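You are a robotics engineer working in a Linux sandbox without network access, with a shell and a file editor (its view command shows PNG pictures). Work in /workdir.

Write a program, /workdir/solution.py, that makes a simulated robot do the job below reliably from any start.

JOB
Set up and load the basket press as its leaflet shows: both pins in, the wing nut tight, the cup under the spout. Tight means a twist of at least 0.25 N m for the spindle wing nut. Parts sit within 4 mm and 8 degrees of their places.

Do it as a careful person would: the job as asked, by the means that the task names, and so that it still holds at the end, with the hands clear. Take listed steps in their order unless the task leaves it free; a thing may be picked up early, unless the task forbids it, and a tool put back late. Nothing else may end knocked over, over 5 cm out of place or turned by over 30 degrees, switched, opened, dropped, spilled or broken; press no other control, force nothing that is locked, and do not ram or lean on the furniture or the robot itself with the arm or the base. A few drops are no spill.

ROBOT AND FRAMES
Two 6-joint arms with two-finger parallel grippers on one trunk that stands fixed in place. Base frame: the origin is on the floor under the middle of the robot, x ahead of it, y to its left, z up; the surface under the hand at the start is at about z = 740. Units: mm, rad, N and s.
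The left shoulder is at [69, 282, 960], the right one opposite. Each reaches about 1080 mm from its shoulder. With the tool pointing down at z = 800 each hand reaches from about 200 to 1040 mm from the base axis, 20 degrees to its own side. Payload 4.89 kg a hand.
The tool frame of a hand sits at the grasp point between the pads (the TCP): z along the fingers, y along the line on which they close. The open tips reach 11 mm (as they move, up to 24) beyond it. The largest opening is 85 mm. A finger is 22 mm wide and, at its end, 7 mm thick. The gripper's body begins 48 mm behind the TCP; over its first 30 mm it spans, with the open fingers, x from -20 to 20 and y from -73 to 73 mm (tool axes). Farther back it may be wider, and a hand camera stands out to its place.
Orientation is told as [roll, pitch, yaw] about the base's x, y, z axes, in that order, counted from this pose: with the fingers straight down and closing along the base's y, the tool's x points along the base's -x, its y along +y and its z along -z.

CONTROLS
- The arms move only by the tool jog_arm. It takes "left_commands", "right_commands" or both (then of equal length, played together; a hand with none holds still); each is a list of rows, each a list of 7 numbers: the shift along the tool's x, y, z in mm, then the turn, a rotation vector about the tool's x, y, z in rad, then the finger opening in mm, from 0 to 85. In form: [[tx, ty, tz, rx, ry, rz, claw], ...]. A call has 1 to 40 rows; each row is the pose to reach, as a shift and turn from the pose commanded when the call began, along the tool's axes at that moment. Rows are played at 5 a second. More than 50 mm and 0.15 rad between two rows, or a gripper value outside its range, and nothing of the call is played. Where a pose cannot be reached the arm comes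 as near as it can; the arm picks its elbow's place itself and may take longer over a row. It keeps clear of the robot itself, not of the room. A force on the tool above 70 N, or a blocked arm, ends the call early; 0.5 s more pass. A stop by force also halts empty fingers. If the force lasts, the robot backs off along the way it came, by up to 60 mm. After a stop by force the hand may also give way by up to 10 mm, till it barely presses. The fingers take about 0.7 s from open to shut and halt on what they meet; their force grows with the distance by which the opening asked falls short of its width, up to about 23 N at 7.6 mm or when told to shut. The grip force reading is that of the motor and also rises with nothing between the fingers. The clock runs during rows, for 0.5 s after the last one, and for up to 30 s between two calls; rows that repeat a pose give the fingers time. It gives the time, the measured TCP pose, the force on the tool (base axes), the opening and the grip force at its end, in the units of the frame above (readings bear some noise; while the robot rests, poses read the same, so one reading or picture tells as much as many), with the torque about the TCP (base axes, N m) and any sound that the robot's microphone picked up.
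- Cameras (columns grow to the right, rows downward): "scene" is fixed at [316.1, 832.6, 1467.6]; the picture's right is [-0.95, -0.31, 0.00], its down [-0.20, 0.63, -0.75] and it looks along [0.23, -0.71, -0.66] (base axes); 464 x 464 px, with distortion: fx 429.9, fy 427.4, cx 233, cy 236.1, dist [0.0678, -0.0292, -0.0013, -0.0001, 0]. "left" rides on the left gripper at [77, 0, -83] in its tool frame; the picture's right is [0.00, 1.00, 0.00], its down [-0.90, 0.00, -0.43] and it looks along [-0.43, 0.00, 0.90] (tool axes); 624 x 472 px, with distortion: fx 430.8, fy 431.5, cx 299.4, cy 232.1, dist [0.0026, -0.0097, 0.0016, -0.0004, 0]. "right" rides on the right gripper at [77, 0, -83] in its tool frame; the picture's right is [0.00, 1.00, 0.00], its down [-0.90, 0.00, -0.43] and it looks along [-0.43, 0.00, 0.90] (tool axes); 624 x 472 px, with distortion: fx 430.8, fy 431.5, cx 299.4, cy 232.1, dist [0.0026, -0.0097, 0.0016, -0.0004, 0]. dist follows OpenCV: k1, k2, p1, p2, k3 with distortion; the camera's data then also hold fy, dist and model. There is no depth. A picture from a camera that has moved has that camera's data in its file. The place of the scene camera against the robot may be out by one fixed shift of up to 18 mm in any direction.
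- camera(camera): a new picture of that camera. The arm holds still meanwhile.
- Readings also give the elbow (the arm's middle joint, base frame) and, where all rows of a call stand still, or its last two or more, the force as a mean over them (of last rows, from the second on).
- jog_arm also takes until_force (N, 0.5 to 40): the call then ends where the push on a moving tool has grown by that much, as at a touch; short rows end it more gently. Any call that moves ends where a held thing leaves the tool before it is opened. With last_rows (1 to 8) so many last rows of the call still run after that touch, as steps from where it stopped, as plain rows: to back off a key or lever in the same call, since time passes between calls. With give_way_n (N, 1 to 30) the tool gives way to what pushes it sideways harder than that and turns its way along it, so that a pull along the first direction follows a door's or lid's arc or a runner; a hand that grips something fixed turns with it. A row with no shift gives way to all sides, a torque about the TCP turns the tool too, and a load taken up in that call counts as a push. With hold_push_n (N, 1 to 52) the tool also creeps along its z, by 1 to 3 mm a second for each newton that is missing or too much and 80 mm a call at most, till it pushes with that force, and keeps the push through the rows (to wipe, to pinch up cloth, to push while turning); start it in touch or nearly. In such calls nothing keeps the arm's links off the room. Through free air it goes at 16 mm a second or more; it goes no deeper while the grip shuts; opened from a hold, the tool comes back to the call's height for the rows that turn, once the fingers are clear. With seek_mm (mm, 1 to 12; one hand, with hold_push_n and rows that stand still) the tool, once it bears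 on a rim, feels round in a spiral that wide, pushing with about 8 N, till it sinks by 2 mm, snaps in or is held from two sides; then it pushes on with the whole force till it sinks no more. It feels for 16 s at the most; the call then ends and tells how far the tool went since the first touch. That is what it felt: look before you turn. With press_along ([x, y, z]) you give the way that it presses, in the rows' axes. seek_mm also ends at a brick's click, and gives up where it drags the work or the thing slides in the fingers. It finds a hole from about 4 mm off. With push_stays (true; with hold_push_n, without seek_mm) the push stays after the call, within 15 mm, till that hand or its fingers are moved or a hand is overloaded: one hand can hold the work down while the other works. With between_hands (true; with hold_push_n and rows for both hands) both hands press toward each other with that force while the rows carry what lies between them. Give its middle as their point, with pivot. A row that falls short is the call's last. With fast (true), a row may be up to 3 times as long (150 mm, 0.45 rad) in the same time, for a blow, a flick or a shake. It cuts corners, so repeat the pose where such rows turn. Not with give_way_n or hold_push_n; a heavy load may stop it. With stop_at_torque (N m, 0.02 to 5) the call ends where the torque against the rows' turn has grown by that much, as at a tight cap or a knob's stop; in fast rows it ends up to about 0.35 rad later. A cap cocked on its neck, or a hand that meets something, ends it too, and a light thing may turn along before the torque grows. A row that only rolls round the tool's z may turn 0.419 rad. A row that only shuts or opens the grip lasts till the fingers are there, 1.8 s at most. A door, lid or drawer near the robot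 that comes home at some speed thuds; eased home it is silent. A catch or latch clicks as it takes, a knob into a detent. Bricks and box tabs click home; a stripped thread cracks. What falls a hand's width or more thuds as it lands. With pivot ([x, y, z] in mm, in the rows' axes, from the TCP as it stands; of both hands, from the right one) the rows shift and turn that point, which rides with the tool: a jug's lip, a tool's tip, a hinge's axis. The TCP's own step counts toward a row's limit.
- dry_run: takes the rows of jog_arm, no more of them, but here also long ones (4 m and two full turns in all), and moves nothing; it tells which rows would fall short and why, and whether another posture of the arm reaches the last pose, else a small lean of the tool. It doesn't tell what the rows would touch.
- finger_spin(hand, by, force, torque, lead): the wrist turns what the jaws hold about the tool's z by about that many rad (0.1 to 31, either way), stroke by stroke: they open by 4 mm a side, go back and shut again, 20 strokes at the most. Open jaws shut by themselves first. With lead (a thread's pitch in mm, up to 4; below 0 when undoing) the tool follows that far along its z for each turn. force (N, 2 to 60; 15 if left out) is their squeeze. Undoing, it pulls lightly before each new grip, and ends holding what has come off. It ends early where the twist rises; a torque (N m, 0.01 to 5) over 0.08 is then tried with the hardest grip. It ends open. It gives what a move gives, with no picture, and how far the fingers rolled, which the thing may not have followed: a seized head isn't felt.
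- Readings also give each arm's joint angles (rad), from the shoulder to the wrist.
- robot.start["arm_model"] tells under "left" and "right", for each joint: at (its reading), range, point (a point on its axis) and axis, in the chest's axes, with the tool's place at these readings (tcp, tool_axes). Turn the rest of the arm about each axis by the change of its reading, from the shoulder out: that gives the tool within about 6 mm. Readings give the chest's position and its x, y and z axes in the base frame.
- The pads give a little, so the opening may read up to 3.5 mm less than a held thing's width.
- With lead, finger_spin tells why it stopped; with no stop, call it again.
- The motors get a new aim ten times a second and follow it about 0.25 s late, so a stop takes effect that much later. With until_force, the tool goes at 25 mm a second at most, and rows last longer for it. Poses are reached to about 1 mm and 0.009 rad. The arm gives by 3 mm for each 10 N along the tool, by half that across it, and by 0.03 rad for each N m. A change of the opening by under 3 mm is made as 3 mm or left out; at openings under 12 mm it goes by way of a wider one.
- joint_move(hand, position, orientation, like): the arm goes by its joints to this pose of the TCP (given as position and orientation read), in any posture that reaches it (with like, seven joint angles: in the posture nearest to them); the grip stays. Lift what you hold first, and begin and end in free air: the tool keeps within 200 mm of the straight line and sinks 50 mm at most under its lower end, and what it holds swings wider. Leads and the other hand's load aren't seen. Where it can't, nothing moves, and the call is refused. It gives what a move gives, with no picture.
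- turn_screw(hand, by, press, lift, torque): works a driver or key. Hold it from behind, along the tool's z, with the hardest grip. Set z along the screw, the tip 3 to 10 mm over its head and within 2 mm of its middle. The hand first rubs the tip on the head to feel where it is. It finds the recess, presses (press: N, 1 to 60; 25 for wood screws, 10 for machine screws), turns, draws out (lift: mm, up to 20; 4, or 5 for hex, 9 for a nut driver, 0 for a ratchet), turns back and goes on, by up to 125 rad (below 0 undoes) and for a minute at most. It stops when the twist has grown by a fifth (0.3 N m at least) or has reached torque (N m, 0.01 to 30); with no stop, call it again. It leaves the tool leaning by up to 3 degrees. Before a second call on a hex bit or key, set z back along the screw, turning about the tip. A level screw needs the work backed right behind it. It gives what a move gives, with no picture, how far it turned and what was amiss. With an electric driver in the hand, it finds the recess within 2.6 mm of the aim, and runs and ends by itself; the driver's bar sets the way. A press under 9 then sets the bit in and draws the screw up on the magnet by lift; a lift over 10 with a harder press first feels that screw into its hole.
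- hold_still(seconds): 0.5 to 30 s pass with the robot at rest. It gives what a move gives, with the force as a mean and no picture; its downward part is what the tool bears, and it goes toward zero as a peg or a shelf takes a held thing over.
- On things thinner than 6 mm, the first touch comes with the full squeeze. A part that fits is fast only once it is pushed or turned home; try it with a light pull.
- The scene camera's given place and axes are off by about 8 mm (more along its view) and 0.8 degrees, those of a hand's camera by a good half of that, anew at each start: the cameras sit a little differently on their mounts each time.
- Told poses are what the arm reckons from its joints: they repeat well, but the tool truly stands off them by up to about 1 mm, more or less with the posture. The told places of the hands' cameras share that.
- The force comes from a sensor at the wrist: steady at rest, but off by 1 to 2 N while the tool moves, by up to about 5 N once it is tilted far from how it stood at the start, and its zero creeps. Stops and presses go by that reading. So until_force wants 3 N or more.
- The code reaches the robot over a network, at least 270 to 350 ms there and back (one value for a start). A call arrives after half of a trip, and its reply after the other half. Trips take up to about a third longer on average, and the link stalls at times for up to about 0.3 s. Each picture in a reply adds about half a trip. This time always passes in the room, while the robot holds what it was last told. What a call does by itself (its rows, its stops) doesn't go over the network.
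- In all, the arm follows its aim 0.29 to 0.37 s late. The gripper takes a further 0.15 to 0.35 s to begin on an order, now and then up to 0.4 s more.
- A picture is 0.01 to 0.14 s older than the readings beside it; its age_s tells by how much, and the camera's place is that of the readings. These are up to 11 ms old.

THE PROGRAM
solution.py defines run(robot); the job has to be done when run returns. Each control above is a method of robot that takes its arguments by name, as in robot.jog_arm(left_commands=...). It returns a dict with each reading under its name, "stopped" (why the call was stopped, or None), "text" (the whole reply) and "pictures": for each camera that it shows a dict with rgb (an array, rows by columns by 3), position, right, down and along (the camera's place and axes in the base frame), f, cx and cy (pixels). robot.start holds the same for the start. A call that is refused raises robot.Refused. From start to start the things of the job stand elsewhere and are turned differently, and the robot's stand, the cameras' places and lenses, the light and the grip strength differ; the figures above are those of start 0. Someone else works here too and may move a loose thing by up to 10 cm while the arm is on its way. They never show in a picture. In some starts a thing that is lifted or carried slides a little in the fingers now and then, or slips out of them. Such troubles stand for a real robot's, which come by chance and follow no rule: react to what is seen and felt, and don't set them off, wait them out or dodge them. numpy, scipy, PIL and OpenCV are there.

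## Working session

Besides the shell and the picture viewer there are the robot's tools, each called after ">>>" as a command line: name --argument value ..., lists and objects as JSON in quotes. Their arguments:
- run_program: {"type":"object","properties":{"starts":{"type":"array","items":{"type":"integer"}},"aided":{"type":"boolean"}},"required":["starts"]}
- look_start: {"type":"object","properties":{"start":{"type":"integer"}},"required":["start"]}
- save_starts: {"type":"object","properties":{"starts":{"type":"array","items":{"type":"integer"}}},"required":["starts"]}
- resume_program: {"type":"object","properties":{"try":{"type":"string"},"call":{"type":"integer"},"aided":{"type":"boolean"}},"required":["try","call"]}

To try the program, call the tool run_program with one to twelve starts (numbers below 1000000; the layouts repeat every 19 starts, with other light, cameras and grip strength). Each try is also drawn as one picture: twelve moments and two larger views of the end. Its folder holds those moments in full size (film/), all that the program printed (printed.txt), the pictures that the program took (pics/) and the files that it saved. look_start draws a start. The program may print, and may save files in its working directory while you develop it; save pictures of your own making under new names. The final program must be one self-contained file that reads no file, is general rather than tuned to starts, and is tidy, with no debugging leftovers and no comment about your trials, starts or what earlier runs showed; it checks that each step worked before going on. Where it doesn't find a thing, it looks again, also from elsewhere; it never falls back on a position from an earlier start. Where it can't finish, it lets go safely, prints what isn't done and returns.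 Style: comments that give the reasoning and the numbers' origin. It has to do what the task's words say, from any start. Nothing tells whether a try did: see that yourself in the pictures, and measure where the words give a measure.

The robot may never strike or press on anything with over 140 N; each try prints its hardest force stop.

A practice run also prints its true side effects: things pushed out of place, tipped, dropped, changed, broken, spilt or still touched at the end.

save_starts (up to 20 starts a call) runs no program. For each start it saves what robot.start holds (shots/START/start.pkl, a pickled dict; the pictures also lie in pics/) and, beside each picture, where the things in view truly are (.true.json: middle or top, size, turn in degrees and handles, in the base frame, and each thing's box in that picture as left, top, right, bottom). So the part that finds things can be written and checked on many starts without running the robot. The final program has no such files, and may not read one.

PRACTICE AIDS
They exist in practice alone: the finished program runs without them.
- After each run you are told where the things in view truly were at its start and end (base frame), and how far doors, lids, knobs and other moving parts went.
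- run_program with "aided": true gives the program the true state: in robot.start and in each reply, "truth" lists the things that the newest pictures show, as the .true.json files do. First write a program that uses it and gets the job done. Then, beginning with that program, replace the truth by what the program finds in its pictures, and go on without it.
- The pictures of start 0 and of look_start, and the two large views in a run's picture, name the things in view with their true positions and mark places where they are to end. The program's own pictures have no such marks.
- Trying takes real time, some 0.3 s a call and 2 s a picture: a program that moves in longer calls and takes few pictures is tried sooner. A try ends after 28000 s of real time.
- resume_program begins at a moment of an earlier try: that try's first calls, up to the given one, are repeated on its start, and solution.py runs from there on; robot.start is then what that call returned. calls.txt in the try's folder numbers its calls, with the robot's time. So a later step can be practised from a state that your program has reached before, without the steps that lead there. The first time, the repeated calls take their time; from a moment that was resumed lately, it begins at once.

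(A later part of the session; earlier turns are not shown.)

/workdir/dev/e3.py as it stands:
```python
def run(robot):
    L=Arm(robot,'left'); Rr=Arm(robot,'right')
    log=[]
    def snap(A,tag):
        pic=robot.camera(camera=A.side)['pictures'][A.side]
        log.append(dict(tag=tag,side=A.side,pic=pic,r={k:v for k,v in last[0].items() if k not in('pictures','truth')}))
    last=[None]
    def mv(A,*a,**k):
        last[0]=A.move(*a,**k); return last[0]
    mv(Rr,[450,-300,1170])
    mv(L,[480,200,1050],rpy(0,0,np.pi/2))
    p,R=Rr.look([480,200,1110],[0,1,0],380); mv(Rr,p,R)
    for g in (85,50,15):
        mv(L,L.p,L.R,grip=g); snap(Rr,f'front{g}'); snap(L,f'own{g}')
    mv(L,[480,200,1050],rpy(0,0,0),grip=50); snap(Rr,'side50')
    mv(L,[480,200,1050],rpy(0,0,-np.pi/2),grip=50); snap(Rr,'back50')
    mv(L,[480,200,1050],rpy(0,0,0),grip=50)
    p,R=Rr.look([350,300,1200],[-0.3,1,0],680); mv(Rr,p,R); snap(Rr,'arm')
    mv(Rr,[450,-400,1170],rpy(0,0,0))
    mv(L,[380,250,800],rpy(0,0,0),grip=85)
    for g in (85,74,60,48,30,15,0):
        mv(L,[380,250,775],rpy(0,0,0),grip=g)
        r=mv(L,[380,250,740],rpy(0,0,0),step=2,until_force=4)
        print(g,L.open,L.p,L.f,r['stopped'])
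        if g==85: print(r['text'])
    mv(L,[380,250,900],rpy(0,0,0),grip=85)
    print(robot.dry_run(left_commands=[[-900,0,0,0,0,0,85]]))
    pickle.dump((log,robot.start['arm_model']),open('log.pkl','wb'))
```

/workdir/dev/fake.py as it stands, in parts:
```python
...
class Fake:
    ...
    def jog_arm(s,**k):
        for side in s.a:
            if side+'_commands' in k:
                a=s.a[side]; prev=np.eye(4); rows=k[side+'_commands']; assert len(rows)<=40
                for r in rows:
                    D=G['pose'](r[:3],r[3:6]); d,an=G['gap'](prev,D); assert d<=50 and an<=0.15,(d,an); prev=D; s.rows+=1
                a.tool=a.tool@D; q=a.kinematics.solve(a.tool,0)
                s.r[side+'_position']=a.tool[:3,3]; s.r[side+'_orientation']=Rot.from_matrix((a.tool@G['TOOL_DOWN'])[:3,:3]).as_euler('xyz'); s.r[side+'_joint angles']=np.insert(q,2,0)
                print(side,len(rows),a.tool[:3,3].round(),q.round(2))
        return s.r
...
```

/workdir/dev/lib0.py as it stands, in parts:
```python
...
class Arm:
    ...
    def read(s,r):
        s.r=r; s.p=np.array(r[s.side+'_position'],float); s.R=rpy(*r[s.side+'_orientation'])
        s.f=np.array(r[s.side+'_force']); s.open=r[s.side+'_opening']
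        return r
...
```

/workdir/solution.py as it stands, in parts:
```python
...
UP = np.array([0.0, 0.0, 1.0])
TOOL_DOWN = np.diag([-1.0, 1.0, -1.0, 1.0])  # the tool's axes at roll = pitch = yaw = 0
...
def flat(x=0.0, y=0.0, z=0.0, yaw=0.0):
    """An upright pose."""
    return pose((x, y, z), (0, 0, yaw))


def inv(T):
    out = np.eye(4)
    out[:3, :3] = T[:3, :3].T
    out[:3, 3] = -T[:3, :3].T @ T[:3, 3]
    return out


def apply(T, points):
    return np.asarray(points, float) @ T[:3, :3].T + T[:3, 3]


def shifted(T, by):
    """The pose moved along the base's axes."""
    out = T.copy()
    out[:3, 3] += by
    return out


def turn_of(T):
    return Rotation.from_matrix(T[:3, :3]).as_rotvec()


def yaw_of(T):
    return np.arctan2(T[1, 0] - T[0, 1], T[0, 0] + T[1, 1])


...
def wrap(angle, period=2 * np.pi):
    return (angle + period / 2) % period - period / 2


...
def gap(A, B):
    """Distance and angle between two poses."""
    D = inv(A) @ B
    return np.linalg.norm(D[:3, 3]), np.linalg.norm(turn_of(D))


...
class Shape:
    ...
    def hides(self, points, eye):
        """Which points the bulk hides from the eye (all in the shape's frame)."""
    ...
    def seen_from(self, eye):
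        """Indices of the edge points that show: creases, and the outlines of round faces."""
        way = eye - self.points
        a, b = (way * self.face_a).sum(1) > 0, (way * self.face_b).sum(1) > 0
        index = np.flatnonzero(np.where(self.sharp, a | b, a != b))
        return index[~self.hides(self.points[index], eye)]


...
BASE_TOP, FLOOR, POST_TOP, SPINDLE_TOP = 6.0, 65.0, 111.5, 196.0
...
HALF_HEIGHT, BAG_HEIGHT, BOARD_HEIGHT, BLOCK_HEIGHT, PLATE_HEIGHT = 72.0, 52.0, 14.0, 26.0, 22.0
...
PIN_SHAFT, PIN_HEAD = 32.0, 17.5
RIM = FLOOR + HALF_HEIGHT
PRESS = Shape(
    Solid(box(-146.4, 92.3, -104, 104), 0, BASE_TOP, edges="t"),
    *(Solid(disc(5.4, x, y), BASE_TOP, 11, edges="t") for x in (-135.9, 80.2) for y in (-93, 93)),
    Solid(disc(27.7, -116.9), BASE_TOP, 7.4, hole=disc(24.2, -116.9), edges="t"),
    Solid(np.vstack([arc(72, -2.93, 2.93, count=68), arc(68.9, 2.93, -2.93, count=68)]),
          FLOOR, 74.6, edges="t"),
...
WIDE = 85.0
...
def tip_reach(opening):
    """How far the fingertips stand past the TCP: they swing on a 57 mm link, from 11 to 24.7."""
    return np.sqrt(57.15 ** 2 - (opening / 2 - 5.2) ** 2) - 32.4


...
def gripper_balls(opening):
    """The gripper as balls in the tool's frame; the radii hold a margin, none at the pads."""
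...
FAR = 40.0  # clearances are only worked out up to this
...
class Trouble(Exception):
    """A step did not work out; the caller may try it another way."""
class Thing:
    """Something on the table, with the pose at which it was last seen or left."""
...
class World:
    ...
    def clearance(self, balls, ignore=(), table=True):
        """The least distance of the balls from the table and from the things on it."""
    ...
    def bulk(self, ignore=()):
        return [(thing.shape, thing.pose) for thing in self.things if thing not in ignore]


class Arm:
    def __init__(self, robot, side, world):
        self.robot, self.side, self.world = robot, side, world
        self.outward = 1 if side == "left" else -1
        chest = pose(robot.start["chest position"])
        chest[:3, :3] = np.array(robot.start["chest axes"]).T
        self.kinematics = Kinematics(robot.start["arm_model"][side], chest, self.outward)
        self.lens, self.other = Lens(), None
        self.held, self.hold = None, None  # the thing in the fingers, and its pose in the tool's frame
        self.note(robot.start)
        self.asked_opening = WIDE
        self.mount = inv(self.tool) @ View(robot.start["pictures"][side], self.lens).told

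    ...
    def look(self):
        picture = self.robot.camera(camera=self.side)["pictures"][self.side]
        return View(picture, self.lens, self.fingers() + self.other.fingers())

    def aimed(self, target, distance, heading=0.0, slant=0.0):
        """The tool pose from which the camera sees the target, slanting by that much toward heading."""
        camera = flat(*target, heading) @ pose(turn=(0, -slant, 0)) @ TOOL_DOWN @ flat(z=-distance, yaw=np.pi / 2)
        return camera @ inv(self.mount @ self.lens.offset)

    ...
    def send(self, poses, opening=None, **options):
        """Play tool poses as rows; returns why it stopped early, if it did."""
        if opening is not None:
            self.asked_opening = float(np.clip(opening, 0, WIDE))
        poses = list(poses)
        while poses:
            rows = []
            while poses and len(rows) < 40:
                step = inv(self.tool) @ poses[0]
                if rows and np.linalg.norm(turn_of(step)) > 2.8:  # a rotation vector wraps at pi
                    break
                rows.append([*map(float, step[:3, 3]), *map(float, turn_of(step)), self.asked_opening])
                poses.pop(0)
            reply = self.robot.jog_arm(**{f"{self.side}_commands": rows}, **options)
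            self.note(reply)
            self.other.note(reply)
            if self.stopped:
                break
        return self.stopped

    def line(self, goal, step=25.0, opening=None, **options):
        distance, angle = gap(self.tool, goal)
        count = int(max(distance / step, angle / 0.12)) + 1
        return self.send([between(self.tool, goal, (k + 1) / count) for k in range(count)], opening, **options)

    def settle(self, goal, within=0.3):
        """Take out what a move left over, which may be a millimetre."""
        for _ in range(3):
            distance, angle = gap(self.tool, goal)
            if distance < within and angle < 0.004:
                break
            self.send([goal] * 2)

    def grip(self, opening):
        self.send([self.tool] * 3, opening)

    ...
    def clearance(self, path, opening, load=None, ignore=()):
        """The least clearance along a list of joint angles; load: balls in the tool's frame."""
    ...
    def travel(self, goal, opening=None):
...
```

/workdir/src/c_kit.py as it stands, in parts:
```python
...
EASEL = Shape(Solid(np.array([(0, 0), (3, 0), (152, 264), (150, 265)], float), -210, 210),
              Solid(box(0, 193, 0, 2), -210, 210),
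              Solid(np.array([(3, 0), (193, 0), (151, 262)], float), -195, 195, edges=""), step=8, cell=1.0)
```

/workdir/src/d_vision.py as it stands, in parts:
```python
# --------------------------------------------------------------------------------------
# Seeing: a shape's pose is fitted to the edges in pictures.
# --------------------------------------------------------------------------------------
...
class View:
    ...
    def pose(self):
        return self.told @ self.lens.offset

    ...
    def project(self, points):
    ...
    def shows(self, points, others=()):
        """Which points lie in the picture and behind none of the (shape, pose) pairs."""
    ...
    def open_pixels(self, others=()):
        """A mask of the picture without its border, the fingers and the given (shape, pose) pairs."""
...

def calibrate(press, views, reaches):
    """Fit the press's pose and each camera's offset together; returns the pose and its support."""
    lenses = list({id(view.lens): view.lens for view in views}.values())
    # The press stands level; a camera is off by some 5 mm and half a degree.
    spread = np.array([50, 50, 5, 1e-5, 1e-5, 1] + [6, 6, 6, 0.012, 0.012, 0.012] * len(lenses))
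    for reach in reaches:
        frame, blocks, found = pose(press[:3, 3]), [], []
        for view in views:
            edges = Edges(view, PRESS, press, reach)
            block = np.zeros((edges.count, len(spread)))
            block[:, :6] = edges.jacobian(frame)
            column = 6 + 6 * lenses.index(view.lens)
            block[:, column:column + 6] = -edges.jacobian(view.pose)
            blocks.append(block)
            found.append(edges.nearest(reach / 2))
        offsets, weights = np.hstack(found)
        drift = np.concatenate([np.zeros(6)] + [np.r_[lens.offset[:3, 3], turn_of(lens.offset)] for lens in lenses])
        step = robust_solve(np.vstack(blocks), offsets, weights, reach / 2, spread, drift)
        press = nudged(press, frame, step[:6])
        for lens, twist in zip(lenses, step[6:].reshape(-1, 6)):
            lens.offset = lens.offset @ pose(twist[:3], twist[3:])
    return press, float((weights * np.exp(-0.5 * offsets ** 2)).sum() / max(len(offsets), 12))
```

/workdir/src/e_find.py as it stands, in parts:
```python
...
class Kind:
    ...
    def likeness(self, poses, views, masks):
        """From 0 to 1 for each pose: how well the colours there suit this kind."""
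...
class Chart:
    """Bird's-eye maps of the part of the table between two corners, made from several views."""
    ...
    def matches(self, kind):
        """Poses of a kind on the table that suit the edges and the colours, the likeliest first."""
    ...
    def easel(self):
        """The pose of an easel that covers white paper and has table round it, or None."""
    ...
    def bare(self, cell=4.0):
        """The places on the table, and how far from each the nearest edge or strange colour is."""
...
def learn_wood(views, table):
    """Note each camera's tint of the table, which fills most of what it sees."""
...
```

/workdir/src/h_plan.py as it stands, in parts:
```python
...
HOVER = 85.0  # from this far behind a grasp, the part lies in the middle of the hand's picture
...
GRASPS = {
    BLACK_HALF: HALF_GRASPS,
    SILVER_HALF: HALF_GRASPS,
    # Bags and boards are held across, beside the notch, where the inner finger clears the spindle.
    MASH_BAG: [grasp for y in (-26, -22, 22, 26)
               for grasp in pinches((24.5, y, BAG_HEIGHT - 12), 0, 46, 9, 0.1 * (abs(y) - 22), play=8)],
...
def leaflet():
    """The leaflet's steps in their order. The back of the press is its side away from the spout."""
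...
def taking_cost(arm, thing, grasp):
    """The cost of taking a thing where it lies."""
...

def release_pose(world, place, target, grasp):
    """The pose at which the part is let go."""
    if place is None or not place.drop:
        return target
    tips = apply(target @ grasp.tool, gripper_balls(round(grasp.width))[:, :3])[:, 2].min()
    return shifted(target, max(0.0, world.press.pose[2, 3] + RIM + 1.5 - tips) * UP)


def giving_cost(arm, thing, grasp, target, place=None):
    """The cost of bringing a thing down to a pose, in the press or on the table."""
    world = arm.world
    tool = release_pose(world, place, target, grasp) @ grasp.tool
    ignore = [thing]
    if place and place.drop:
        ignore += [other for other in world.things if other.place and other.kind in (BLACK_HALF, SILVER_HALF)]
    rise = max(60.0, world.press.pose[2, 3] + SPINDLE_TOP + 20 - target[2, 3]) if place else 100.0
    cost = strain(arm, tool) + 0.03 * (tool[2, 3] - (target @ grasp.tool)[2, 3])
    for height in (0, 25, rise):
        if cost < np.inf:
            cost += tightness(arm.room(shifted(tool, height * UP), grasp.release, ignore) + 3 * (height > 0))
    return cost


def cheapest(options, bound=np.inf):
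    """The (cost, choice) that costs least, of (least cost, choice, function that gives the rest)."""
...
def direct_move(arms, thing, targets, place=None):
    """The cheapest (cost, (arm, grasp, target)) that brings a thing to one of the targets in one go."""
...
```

```bash
cd /workdir; cat >> src/h_plan.py <<'E'
def way_round(arms, thing, targets, place, spots):
    """The cheapest (cost, (arm, grasp, pose)) that lays a thing where a direct move can follow."""
    holds = list(itertools.product(arms, GRASPS[thing.kind]))

    def usable(cost_of):
        costs = [(grasp.cost + cost_of(arm, grasp), arm, grasp) for arm, grasp in holds]
        return sorted((entry for entry in costs if entry[0] < np.inf), key=lambda entry: entry[0])

    firsts = usable(lambda arm, grasp: taking_cost(arm, thing, grasp))
    seconds = usable(lambda arm, grasp: min(giving_cost(arm, thing, grasp, T, place) for T in targets))
    best, start = (np.inf, None), thing.pose
    for T in spots if firsts and seconds else ():
        thing.pose = T
        first = cheapest((cost, (arm, grasp, T), functools.partial(giving_cost, arm, thing, grasp, T))
                         for cost, arm, grasp in firsts)
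        if first[1]:
            second = cheapest((cost, arm, functools.partial(taking_cost, arm, thing, grasp)) for cost, arm, grasp in seconds)
            best = min(best, (first[0] + second[0], first[1]), key=lambda pair: pair[0])
        if best[0] < firsts[0][0] + seconds[0][0] + 1.5:
            break
    thing.pose = start
    return best


E
cat > src/i_job.py <<'E'
# --------------------------------------------------------------------------------------
# Knowing the table: a survey with both hand cameras, and a fresh look before each grasp.
# --------------------------------------------------------------------------------------
TABLE = 740.0
AREA = np.array([(250, -700), (1200, 700)])  # all that the arms can reach of the table
STOCK = {SILVER_HALF: 1, BLACK_HALF: 1, MASH_BAG: 2, HALF_MOON: 2, THRUST_PLATE: 1, WING_NUT: 1,
         MUST_CUP: 1, BASKET_PIN: 2, PIN_HOLDER: 1, PRESS_BLOCK: 2}
FOUND = 0.3  # the least quality of a find; true ones have 0.35 to 0.8


class Bench:
    """The two arms, and what they know of the table."""

    def __init__(self, robot):
        self.world = World(TABLE)
        self.arms = [Arm(robot, side, self.world) for side in ("left", "right")]
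        self.arms[0].other, self.arms[1].other = self.arms[::-1]
        self.floor_plan = None

    def park(self, arm):
        aside = flat(340, arm.outward * 600, self.world.table + 400) @ TOOL_DOWN
        if gap(arm.tool, aside)[0] > 20:
            arm.travel(aside, WIDE)

    def visit(self, arm, T):
        """The view from a tool pose, in a list that is empty if the arm cannot get there."""
        try:
            self.park(arm.other)
            arm.travel(T, WIDE)
        except Trouble:
            return []
        return [arm.look()]

    def sweep_table(self, shift=0.0):
        """Views of the whole table from above; the hand turns between them, for the calibration."""
        views = []
        for arm in self.arms:
            for x, y, heading, slant in ((400, 450, 0.2, 0), (420, 130, -0.9, 0), (670, 110, 0.6, 0.1), (950, 120, -0.5, 0.5),
                                         (900, 450, 0.1, 0.4), (640, 520, 1.2, 0.2)):
                target = (x + shift, arm.outward * (y - shift), self.world.table)
                views += self.visit(arm, arm.aimed(target, 490, arm.outward * heading + shift / 100, slant))
        return views

    def look_round(self, arm, target, distance, count):
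        """Views of a point from as different sides as the arm can reach."""
        def apart(A, B):
            return np.dot(gap(A @ arm.mount, B @ arm.mount), (1, 60))

        easels = [(thing.shape, thing.pose) for thing in self.world.things if thing.shape is EASEL]
        options = [arm.aimed(target, distance, heading, slant)
                   for heading in np.arange(12) * np.pi / 6 for slant in (-0.5, -0.15, 0.2, 0.55)]
        options = [T for T in options if arm.room(T, WIDE) > 20 and not any(
            shape.hides(apply(inv(U), [target]), (inv(U) @ T @ arm.mount)[:3, 3])[0] for shape, U in easels)]
        views, visited = [], []
        while options and len(views) < count:
            ranks = [-min(apart(T, U) for U in visited) if visited else apart(T, arm.tool) for T in options]
            visited.append(options.pop(int(np.argmin(ranks))))
            views += self.visit(arm, visited[-1])
        return views

    def nearer_arm(self, point):
        return min(self.arms, key=lambda arm: np.linalg.norm(point - arm.kinematics.base))

    def survey(self):
        """Find the press, set the cameras right on it, then find the easels and the parts."""
        world, views = self.world, []
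        for shift in (0, 90, -70):
            views += self.sweep_table(shift)
            learn_wood(views, world.table)
            guesses = Chart(views, *AREA, world.table).matches(THE_PRESS)[:1]
            if guesses:
                press = fit(PRESS, guesses[0], views, (5, 5, 0.01, 1e-5, 1e-5, 0.04))[0]
                press, support = calibrate(press, views, (10, 8, 6, 5, 4, 3, 3))
                if support > 0.5:
                    break
        else:
            raise Trouble("the press was not found")
        world.press = Thing(PRESS, press)
        world.things = [world.press]
        while len(world.things) < 5:
            T = Chart(views, *(AREA + ((0, -300), (100, 300))), world.table, world.bulk([world.press])).easel()
            if T is None:
                break
            world.things.append(Thing(EASEL, T, margin=3.0))
        world.unseen = HALF_HEIGHT + 10  # no loose part is taller
        for arm in self.arms[::-1]:
            views += self.look_round(arm, apply(press, (-25, 0, 60)), 320, 4)
        world.press.pose = calibrate(press, views, (8, 6, 5, 4, 3, 3, 2, 2))[0]
        world.table = world.press.pose[2, 3]
        self.floor_plan = self.take_stock(views, *AREA).bare()
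        world.unseen = 0.0

    def take_stock(self, views, low, high, kinds=STOCK):
        """Add the missing parts that these views show between two corners."""
        world = self.world
        chart = Chart(views, low, high, world.table, [(thing.shape, thing.pose) for thing in world.things if thing.shape is EASEL])
        for kind in kinds:
            missing = STOCK[kind] - sum(thing.kind is kind for thing in world.things)
            if missing:
                world.things += [Thing(kind.shape, T, kind) for quality, T in chart.find(kind, world.bulk())[:missing]
                                 if quality > FOUND]
        return chart

    def search(self, kind, near=None):
        """Look for a part: round the point where it was, then over the whole table."""
        world, before = self.world, len(self.world.things)
        world.unseen = HALF_HEIGHT + 10
        try:
            if near is not None:
                spot = np.array([*near[:2], world.table])
                self.take_stock(self.look_round(self.nearer_arm(spot), spot, 400, 3), spot - 220, spot + 220, [kind])
            for shift in (60, -50):
                if len(world.things) == before:
                    self.take_stock(self.sweep_table(shift), *AREA, [kind])
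        finally:
            world.unseen = 0.0
        if len(world.things) == before:
            raise Trouble(f"a {kind.name} was not found")

    def see_again(self, thing, views):
        """Fit a loose thing anew. If it is no longer there, search for it and raise Trouble."""
        kind, world = thing.kind, self.world
        axes = thing.pose @ inv(kind.rest)
        axes[:3, 3] = thing.middle
        # Only two views tell whether it lies flat or with one end on something.
        spread = (3, 3, 2, 1e-5, 0.08, 0.1) if kind is BASKET_PIN and len(views) > 1 else (3, 3, 0.3, 1e-5, 1e-5, 0.08)
        T, support = fit(thing.shape, thing.pose, views, spread, world.bulk([thing]), axes)
        if support * kind.likeness([T], views, [view.open_pixels() for view in views])[0] ** 0.5 > FOUND:
            thing.pose = T
            return
        world.things.remove(thing)
        self.search(kind, thing.middle)
        raise Trouble(f"the {kind.name} was not where it had been")

    def free_spots(self, thing):
        """Poses on bare table, clear of all else, in which a thing can be laid down; near ones first."""
        places, room = (array[::10, ::10] for array in self.floor_plan)
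        places = places[room > thing.shape.radius + 10]
        middle = np.array([520, 0, self.world.table])  # both arms reach well here
        order = np.argsort(np.linalg.norm(places - middle, axis=1) + 0.3 * np.linalg.norm(places - thing.middle, axis=1))
        clear = [place for place in places[order] if FAR <= self.world.clearance(
            np.array([(*place + 20 * UP, thing.shape.radius)]), [thing], table=False)]
        rest = thing.kind.rest
        centred = shifted(rest, -apply(rest, thing.shape.middle) * (1, 1, 0))
        return [flat(*place, yaw) @ centred for place in clear[:12] for yaw in np.arange(8) * np.pi / 4]


# --------------------------------------------------------------------------------------
# The job: take each part, bring it to its place, and see that it sits there.
# --------------------------------------------------------------------------------------
class Job(Bench):
    def __init__(self, robot):
        super().__init__(robot)
        self.places = leaflet()

    def choose(self, place):
        """The thing for a place, and the move that brings it there or onto the way there."""
        world = self.world
        loose = [thing for thing in world.things if thing.kind is place.kind and thing.place in (None, place)]
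        if not loose:
            self.search(place.kind)
            return self.choose(place)
        loose = [thing for thing in loose if thing.place] or loose
        targets = [world.press.pose @ variant for variant in place.variants]
        (cost, move), thing = min(((direct_move(self.arms, thing, targets, place), thing) for thing in loose),
                                  key=lambda pair: pair[0][0])
        if cost < 5:
            return thing, move, True
        (detour, step), other = min(((way_round(self.arms, thing, targets, place, self.free_spots(thing)), thing)
                                     for thing in loose), key=lambda pair: pair[0][0])
        if detour + 0.5 < cost:
            return other, step, False
        if move is None:
            raise Trouble(f"no grasp brings the {place.name} to its place")
        return thing, move, True

    def take(self, arm, thing, grasp):
        self.park(arm.other)
        arm.travel(thing.pose @ grasp.tool @ flat(z=-HOVER), WIDE)
        self.see_again(thing, [arm.look()])
        if taking_cost(arm, thing, grasp) == np.inf:
            raise Trouble(f"the {thing.kind.name} needs another grasp")
        tool = thing.pose @ grasp.tool
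        arm.line(tool @ flat(z=-55), opening=grasp.opening)
        arm.settle(tool @ flat(z=-55))
        touched = arm.line(tool @ flat(z=-6), step=5, until_force=6) or arm.line(tool, step=2, until_force=6)
        if touched and gap(arm.tool, tool)[0] > 2.5:
            arm.line(tool @ flat(z=-HOVER))
            raise Trouble(f"the fingers met something on the way to the {thing.kind.name}")
        arm.grip(0)
        if not grasp.width - 5 < arm.opening < grasp.width + 4:
            arm.grip(grasp.opening)
            arm.line(tool @ flat(z=-HOVER))
            raise Trouble(f"the {thing.kind.name} is not between the pads")
        arm.held, arm.hold, arm.grasp = thing, inv(arm.tool) @ thing.pose, grasp
        thing.place = None
        arm.line(shifted(arm.tool, 12 * UP), step=4)
        arm.line(shifted(arm.tool, 88 * UP), step=20)

    def see_hold(self, arm):
        """Take a picture and fit the held thing in it, for it may have slid; returns the view."""
        thing, view = arm.held, arm.look()
        pads = arm.tool @ flat(z=tip_reach(arm.opening) - 8)
        for spread in ((1.5, 0.7, 1.5, 0.01, 0.05, 0.03), (5, 0.7, 6, 0.02, 0.25, 0.05)):
            T, support = fit(thing.shape, thing.pose, [view], spread, axes=pads)
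            if support > 0.35:
                arm.hold, thing.pose = inv(arm.tool) @ T, T
                return view
        raise Trouble(f"the {thing.kind.name} does not lie in the fingers as it should")

    def see_press(self, views):
        """The press as these views have it: this takes out what the arm is off by in this posture."""
        press = self.world.press
        T, support = fit(PRESS, press.pose, views, (0.8, 0.8, 0.4, 1e-5, 1e-5, 0.002), self.world.bulk([press]))
        return T if support > 0.4 else press.pose

    def let_go(self, arm, rise=70):
        arm.held = None
        arm.grip(arm.grasp.release)
        arm.line(shifted(arm.tool, 20 * UP), step=7)
        arm.line(shifted(arm.tool, (rise - 20) * UP))

    def touch_down(self, arm, tool):
        """Lower the held thing till it stands; returns how much higher than planned that was."""
        arm.line(shifted(tool, 3 * UP), step=3, until_force=4) or arm.line(shifted(tool, -4 * UP), step=1, until_force=3)
        return arm.tool[2, 3] - tool[2, 3]

    def lay_down(self, arm, target):
        arm.travel(shifted(target, 100 * UP) @ inv(arm.hold))
        self.see_hold(arm)
        arm.line(shifted(target, 15 * UP) @ inv(arm.hold), step=15)
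        self.touch_down(arm, target @ inv(arm.hold))
        self.let_go(arm)

    def set_in(self, arm, place, target):
        """Bring the held thing to its place and let go of it there."""
        world, thing = self.world, arm.held
        variant = inv(world.press.pose) @ target

        def tool_at(press, height, entry=0):
            T = release_pose(world, place, press @ shifted(variant, entry * place.entry), arm.hold, arm.grasp.width)
            return shifted(T, height * UP) @ inv(arm.hold)

        bottom = apply(tool_at(world.press.pose, 0) @ arm.hold, thing.shape.points)[:, 2].min() - world.table
        above = SPINDLE_TOP + 18 - bottom
        arm.travel(tool_at(world.press.pose, above, 1))
        press = self.see_press([self.see_hold(arm)])
        near = above - 12 if place.kind in (THRUST_PLATE, WING_NUT) else max(8, RIM + 6 - bottom) if place.drop else 8
        if place.kind is BASKET_PIN:
            near = PIN_SHAFT + 5
        arm.line(tool_at(press, above, 1))
        if near + 15 < above:
            arm.line(tool_at(press, near + 15, 1), step=5, until_force=5)
        if arm.stopped or arm.line(tool_at(press, near, 1), step=3, until_force=5):
            arm.line(tool_at(press, above, 1))
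            raise Trouble(f"the {place.name} met something on its way down")
        press = self.see_press([self.see_hold(arm)])
        arm.settle(tool_at(press, near, 1), 0.15)
        if place.entry.any():
            arm.line(tool_at(press, 0, 1), step=3, until_force=4)
            arm.line(tool_at(press, place.entry[2]), step=3, until_force=4)
        if place.kind is WING_NUT:
            self.screw_on(arm, place, tool_at(press, 0))
            return
        if place.drop:
            arm.line(tool_at(press, 0), step=2, until_force=4)
        else:
            high = self.touch_down(arm, tool_at(press, 0))
        thing.pose, thing.place, place.thing = press @ variant, place, thing
        arm.held = None
        self.let_go(arm, max(70, above))

    def check(self, arm, place):
        """Look at a part in its place; returns how far it is off, in mm and rad."""
        world, thing = self.world, place.thing
        views = self.look_round(arm, apply(world.press.pose, (0, 0, 120)) * 0.5 + 0.5 * thing.middle, 240, 2)
        press = self.see_press(views)
        T, support = fit(thing.shape, thing.pose, views, (2, 2, 2, 0.02, 0.02, 0.06), world.bulk([thing]))
        thing.pose = world.press.pose @ inv(press) @ T
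        return support, inv(place.pose) @ inv(press) @ T

    def fill(self, place):
        for _ in range(8):
            try:
                thing, (arm, grasp, target), direct = self.choose(place)
                self.take(arm, thing, grasp)
                if not direct:
                    self.lay_down(arm, target)
                    continue
                self.set_in(arm, place, target)
                self.check(arm, place)
                return
            except Trouble as trouble:
                print(f"{place.name}: {trouble}")
                if any(arm.held for arm in self.arms):
                    raise
        raise Trouble(f"the {place.name} is not in its place")


def run(robot):
    job = Job(robot)
    job.survey()
    for place in job.places:
        job.fill(place)
E
python - <<'E'
s=open('/workdir/src/h_plan.py').read()
s=s.replace('''def release_pose(world, place, target, grasp):
    """The pose at which the part is let go."""
    if place is None or not place.drop:
        return target
    tips = apply(target @ grasp.tool, gripper_balls(round(grasp.width))[:, :3])[:, 2].min()''','''def release_pose(world, place, target, hold, width):
    """The pose at which a part is let go that lies at hold in the tool's frame."""
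    if place is None or not place.drop:
        return target
    tips = apply(target @ inv(hold), gripper_balls(round(width))[:, :3])[:, 2].min()''')
s=s.replace("release_pose(world, place, target, grasp) @ grasp.tool","release_pose(world, place, target, inv(grasp.tool), grasp.width) @ grasp.tool")
open('/workdir/src/h_plan.py','w').write(s)
s=open('/workdir/src/d_vision.py').read()
s=s.replace("""    spread = np.array([50, 50, 5, 1e-5,""","""    spread = np.array([50, 50, 2, 1e-5,""")
open('/workdir/src/d_vision.py','w').write(s)
E
cat > dev/wrap.py <<'E'


# ---------------- development wrapper (never part of the final file) ----------------
import pickle, time as _time, traceback, base64, zlib, os
np.set_printoptions(precision=2, suppress=True, linewidth=200)
LOG = []; TRUTH = {}; STATE = dict(calls=0, clock=0)
class Spy:
    def __init__(s, r): s.r = r; s.start = r.start; s.Refused = r.Refused
    def __getattr__(s, name):
        def call(**k):
            rep = getattr(s.r, name)(**k); STATE['calls'] += 1
            STATE['clock'] = rep.get('clock', STATE['clock'])
            if rep.get('truth') is not None and name == 'camera': TRUTH['now'] = rep['truth']
            LOG.append((name, k, {a: b for a, b in rep.items() if a != 'text' or rep.get('stopped')}))
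            if name != 'camera':
                side = 'left' if 'left_commands' in k or k.get('hand') == 'left' else 'right'
                snd = [l for l in rep['text'].splitlines() if 'sound' in l.lower() or 'heard' in l.lower()]
                if rep['stopped'] or snd or VERBOSE:
                    say('   ', name, side, len(k.get(side + '_commands', ())), {a: b for a, b in k.items() if 'commands' not in a}, np.array(rep[side + '_position']), 'F', np.array(rep[side + '_force']), 'T', np.array(rep[side + '_wrist_torque']), 'op', rep[side + '_opening'], rep[side + '_grasp_force'], (rep['stopped'] or '')[:70], *snd)
            return rep
        return call
def say(*a): print(f"[{STATE['calls']} {STATE['clock']:.0f}s]", *a)
def brief(T): return f"{T[:3,3]} {np.degrees(turn_of(T))}"
NAMES = {id(k.shape): k.name for k in STOCK}; NAMES[id(PRESS)] = 'press'; NAMES[id(EASEL)] = 'easel'
FITS = []; QUIET = [False]
_fit = fit
def fit(shape, guess, views, spread, others=(), axes=None):
    T, s = _fit(shape, guess, views, spread, others, axes)
    if not QUIET[0]:
        say('  fit', NAMES.get(id(shape)), f'{len(views)}v sup {s:.2f} moved', apply(T, shape.middle) - apply(guess, shape.middle), np.degrees(turn_of(T @ inv(guess))))
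        v = views[0]; im = np.clip(v.image, 0, 255).astype(np.uint8)[..., ::-1].copy()
        pts = apply(T, shape.points[shape.seen_from(apply(inv(T), v.eye))]); pts = pts[v.shows(pts, others)]
        for p in np.rint(v.project(pts)).astype(int): im[p[1], p[0]] = (0, 255, 0)
        cv2.imwrite(f"fit_{STATE['calls']:03d}_{len(FITS):03d}_{NAMES.get(id(shape),'x').split()[-1]}.png", im); FITS.append(1)
    return T, s
def quiet(cls, name):
    f = getattr(cls, name)
    def g(*a, **k):
        old = QUIET[0]; QUIET[0] = True
        try: return f(*a, **k)
        finally: QUIET[0] = old
    setattr(cls, name, g)
quiet(Bench, 'survey'); quiet(Chart, 'find')
_calibrate = calibrate
def calibrate(press, views, reaches):
    P, s = _calibrate(press, views, reaches)
    say('calibrate', len(views), f'sup {s:.2f}', brief(P), [(l.offset[:3, 3], turn_of(l.offset) * 100) for l in dict.fromkeys(v.lens for v in views)])
    return P, s
_find = Chart.find
def find(self, kind, others):
    r = _find(self, kind, others); say('  find', kind.name, [(round(q, 2), apply(T, kind.shape.middle).round()) for q, T in r[:3]]); return r
Chart.find = find
def traced(cls, name, show):
    f = getattr(cls, name, None)
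    if f is None: return
    def g(*a, **k):
        t = _time.process_time(); r = f(*a, **k); say(name, show(a, r), f'({_time.process_time()-t:.1f}s)'); return r
    setattr(cls, name, g)
traced(Job, 'choose', lambda a, r: f"{a[1].name}: at {r[0].middle.round()} {r[1][0].side} w{r[1][1].width} cost {r[1][1].cost:.2f} lean {np.degrees(np.arccos(-(r[0].pose@r[1][1].tool)[2,2])):.0f} G {brief(r[1][1].tool)} direct {r[2]}")
traced(Job, 'take', lambda a, r: f"opening {a[1].opening} squeeze {a[1].squeeze} force {a[1].force}")
traced(Job, 'touch_down', lambda a, r: f"{r:.2f} force {a[1].force}")
traced(Job, 'check', lambda a, r: f"{a[2].name} " + (f"sup {r[0]:.2f} {brief(r[1])}" if isinstance(r, tuple) else str(r)))
traced(Bench, 'survey', lambda a, r: [(t.middle.round(), round(np.degrees(yaw_of(t.pose @ inv(EASEL_REST))))) for t in a[0].world.things if t.shape is EASEL])
def dump_state(job):
    kinds = list(STOCK); w = job.world
    return dict(table=w.table, things=[(kinds.index(t.kind) if t.kind else 'P' if t.shape is PRESS else 'E', t.pose, t.margin, job.places.index(t.place) if t.place else None) for t in w.things],
                lens=[(a.lens.offset, a.lens.wood, a.mount) for a in job.arms], plan=[x.astype(np.float32) for x in job.floor_plan], calls=STATE['calls'], start={k: v for k, v in job.arms[0].robot.start.items() if k in ('arm_model', 'chest position', 'chest axes')})
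def load_state(job, S):
    kinds = list(STOCK); w = job.world; w.table = S['table']; w.unseen = 0; w.things = []
    for k, T, m, p in S['things']:
        t = Thing(PRESS if k == 'P' else EASEL if k == 'E' else kinds[k].shape, T, None if isinstance(k, str) else kinds[k], m)
        if p is not None: t.place = job.places[p]; job.places[p].thing = t
        w.things.append(t)
    w.press = w.things[0]; job.floor_plan = S['plan']; STATE['calls'] = S['calls']
    for a, (o, wood, mount) in zip(job.arms, S['lens']): a.lens.offset, a.lens.wood, a.mount = o, wood, mount
_run = run
def run(robot):
    robot = Spy(robot); t0 = _time.time()
    class Stop(BaseException): pass
    _fill, _survey = Job.fill, Job.survey
    def fill(job, place, *a):
        k = job.places.index(place)
        if k < FIRST: return
        if k > LAST: raise Stop
        for arm in job.arms:  # a call with readings, to resume from
            pass
        job.arms[0].send([job.arms[0].tool])
        pickle.dump(dump_state(job), open(f'state{k}.pkl', 'wb')); say('=====', k, place.name, f'real {_time.time()-t0:.0f}s')
        return _fill(job, place, *a)
    Job.fill = fill
    if RESUME:
        S = pickle.loads(zlib.decompress(base64.b64decode(RESUME)))
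        pic = dict(rgb=np.zeros((8, 8, 3)), f=1, cx=0, cy=0, right=(1, 0, 0), down=(0, 1, 0), along=(0, 0, 1), position=(0, 0, 0))
        robot.start = {**robot.start, **S['start'], 'pictures': dict(left=pic, right=pic)}
        Job.survey = lambda job: load_state(job, S)
    try: _run(robot)
    except Stop: pass
    except Exception: print(traceback.format_exc()[-1500:])
    finally:
        say(f'end, real {_time.time()-t0:.0f}s cpu {_time.process_time():.0f}s')
        if KEEP: pickle.dump((robot.start, LOG), open('log.pkl', 'wb'))
E
cat > dev/build.py <<'E'
import sys,glob,base64,zlib,argparse,os
p=argparse.ArgumentParser(); p.add_argument('--last',type=int,default=99); p.add_argument('--resume'); p.add_argument('--first',type=int,default=0)
p.add_argument('--verbose',action='store_true'); p.add_argument('--final',action='store_true'); p.add_argument('--nolog',action='store_true'); p.add_argument('--extra'); a=p.parse_args()
s=''.join(open(f).read() for f in sorted(glob.glob('/workdir/src/[a-z]_*.py')))
if not a.final:
    R=''
    if a.resume:
        import pickle
        b=open(f'/workdir/runs/{a.resume}/state{a.first}.pkl','rb').read(); R=base64.b64encode(zlib.compress(b)).decode(); print('resume at call',pickle.loads(b)['calls'])
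    s+=f'\n\nFIRST={a.first}; LAST={a.last}; VERBOSE={a.verbose}; KEEP={not a.nolog}\nRESUME={R!r}\n'+open('/workdir/dev/wrap.py').read()
    if a.extra: s+=open(a.extra).read()
compile(s,'solution.py','exec'); open('/workdir/solution.py','w').write(s)
E
python dev/build.py --last 1 --verbose; df -h /workdir | tail -1
```

```text
/dev/vda        252G  2.1G   80G   3% /
```

>>> run_program --starts '[0]' --aided true

```text
start 0: the program ran to its end; ended at 244 s after 91 calls; force stops 0; side effects: none; picture: runs/009_start0/film.png
truly, at the start (base frame, mm): black-hooped basket half middle [758.0, 398.0, 776.0], turned -54.0 degrees; silver-hooped basket half middle [613.0, 275.0, 776.0], turned 85.0 degrees; basket pin middle [798.0, -198.0, 747.0], turned -80.0 degrees; mash bag middle [494.0, 274.0, 766.0], turned -139.0 degrees; half-moon board middle [517.0, -110.0, 747.0], turned -90.0 degrees; press block middle [364.0, 52.0, 753.0], turned 55.0 degrees; basket pin middle [496.0, -271.0, 747.0], turned 52.0 degrees; mash bag middle [405.0, 446.0, 766.0], turned 180.0 degrees; half-moon board middle [409.0, -186.0, 747.0], turned -22.0 degrees; press block middle [436.0, -92.0, 753.0], turned 141.0 degrees; thrust plate middle [603.0, -199.0, 751.0], turned -15.0 degrees; must cup middle [576.0, 452.0, 761.0], turned 137.0 degrees; spindle wing nut middle [638.0, -101.0, 752.0], turned -62.0 degrees
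truly, at the end (base frame, mm): black-hooped basket half middle [661.0, 60.0, 842.0], turned -90.0 degrees; silver-hooped basket half middle [539.0, 213.0, 776.0], turned 129.0 degrees; basket pin middle [798.0, -198.0, 747.0], turned -80.0 degrees; mash bag middle [494.0, 274.0, 766.0], turned -139.0 degrees; half-moon board middle [517.0, -110.0, 747.0], turned -90.0 degrees; press block middle [364.0, 52.0, 753.0], turned 55.0 degrees; basket pin middle [496.0, -271.0, 747.0], turned 52.0 degrees; mash bag middle [405.0, 446.0, 766.0], turned 180.0 degrees; half-moon board middle [409.0, -186.0, 747.0], turned -22.0 degrees; press block middle [436.0, -92.0, 753.0], turned 141.0 degrees; thrust plate middle [603.0, -199.0, 751.0], turned -15.0 degrees; must cup middle [576.0, 452.0, 761.0], turned 137.0 degrees; spindle wing nut middle [638.0, -101.0, 752.0], turned -62.0 degrees; press leaflet middle [878.0, 63.0, 873.0], turned -89.0 degrees; siphon leaflet middle [571.0, -560.0, 873.0], turned 90.0 degrees; pin block middle [715.0, -255.0, 751.0], turned -90.0 degrees
33] direct True (2.9s)
[79 221s]     jog_arm left 7 {} [569.9 318.1 892.7] F [-1.5  0.9 -0.1] T [-0.06 -0.17  0.09] op 85.1 0.0 
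[80 221s]   fit silver-hooped half 1v sup 0.84 moved [ 0.1   0.77 -0.15] [ 0.  -0.  -0.1]
[81 224s]     jog_arm left 2 {} [575.8 300.9 867.3] F [-0.9  1.4  0.5] T [-0.08 -0.09  0.04] op 21.5 0.1 
[82 225s]     jog_arm left 2 {} [575.3 302.  868.4] F [-0.8  0.8  0.4] T [-0.02 -0.1   0.05] op 21.5 0.0 
[83 227s]     jog_arm left 2 {} [574.8 301.  868.4] F [-0.9  1.1  0.2] T [-0.07 -0.09  0.04] op 21.5 0.1 
[84 228s]     jog_arm left 2 {} [574.8 301.1 868.4] F [-0.8  0.9  0.1] T [-0.04 -0.08  0.04] op 21.5 0.0 
[85 231s]     jog_arm left 10 {'until_force': 6} [582.9 273.4 828.2] F [-0.6  0.9  0.2] T [-0.05 -0.07  0.03] op 21.5 0.1 
[86 233s]     jog_arm left 3 {'until_force': 6} [582.4 270.1 823.4] F [-1.2  1.   0.2] T [-0.05 -0.13  0.08] op 21.5 0.1 
[87 235s]     jog_arm left 3 {} [582.3 270.1 823.4] F [-1.3  0.7  0.2] T [-0.03 -0.09  0.07] op 7.0 22.9 
[88 237s]     jog_arm left 4 {} [582.1 270.1 835.3] F [-1.   1.2 -0.8] T [-0.09 -0.09  0.05] op 7.0 23.1 
[89 239s]     jog_arm left 5 {} [582.5 270.1 923.2] F [-1.1  1.2 -0.2] T [-0.11 -0.13  0.06] op 0.0 18.2 stopped in row 5 (left hand): the held thing left the tool; the comman
[89 239s] take opening 0.0 squeeze 18.2 force [-1.1  1.2 -0.2] (0.2s)
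[90 243s]     jog_arm left 15 {} [ 579.3   51.2 1036.7] F [-1.   1.   0.5] T [-0.03 -0.11  0.06] op 0.0 18.4 
[91 243s]   fit silver-hooped half 1v sup 0.14 moved [ 0.51 -1.35 -0.31] [-1.74 -0.55 -0.14]
[91 243s]   fit silver-hooped half 1v sup 0.16 moved [-0.58 -1.   -1.15] [-20.1   -5.12   2.5 ]
silver-hooped half: the silver-hooped half does not lie in the fingers as it should
Traceback (most recent call last):
  File "solution.py", line 1651, in run
    try: _run(robot)
         ~~~~^^^^^^^
  File "solution.py", line 1551, in run
    job.fill(place)
    ~~~~~~~~^^^^^^^
  File "solution.py", line 1644, in fill
    return _fill(job, place, *a)
  File "solution.py", line 1537, in fill
    self.set_in(arm, place, target)
    ~~~~~~~~~~~^^^^^^^^^^^^^^^^^^^^
  File "solution.py", line 1494, in set_in
    press = self.see_press([self.see_hold(arm)])
                            ~~~~~~~~~~~~~^^^^^
  File "solution.py", line 1456, in see_hold
    raise Trouble(f"the {thing.kind.name} does not lie in the fingers as it should")
<run_path>.Trouble: the silver-hooped half does not lie in the fingers as it should

[91 243s] end, real 263s cpu 49s
```

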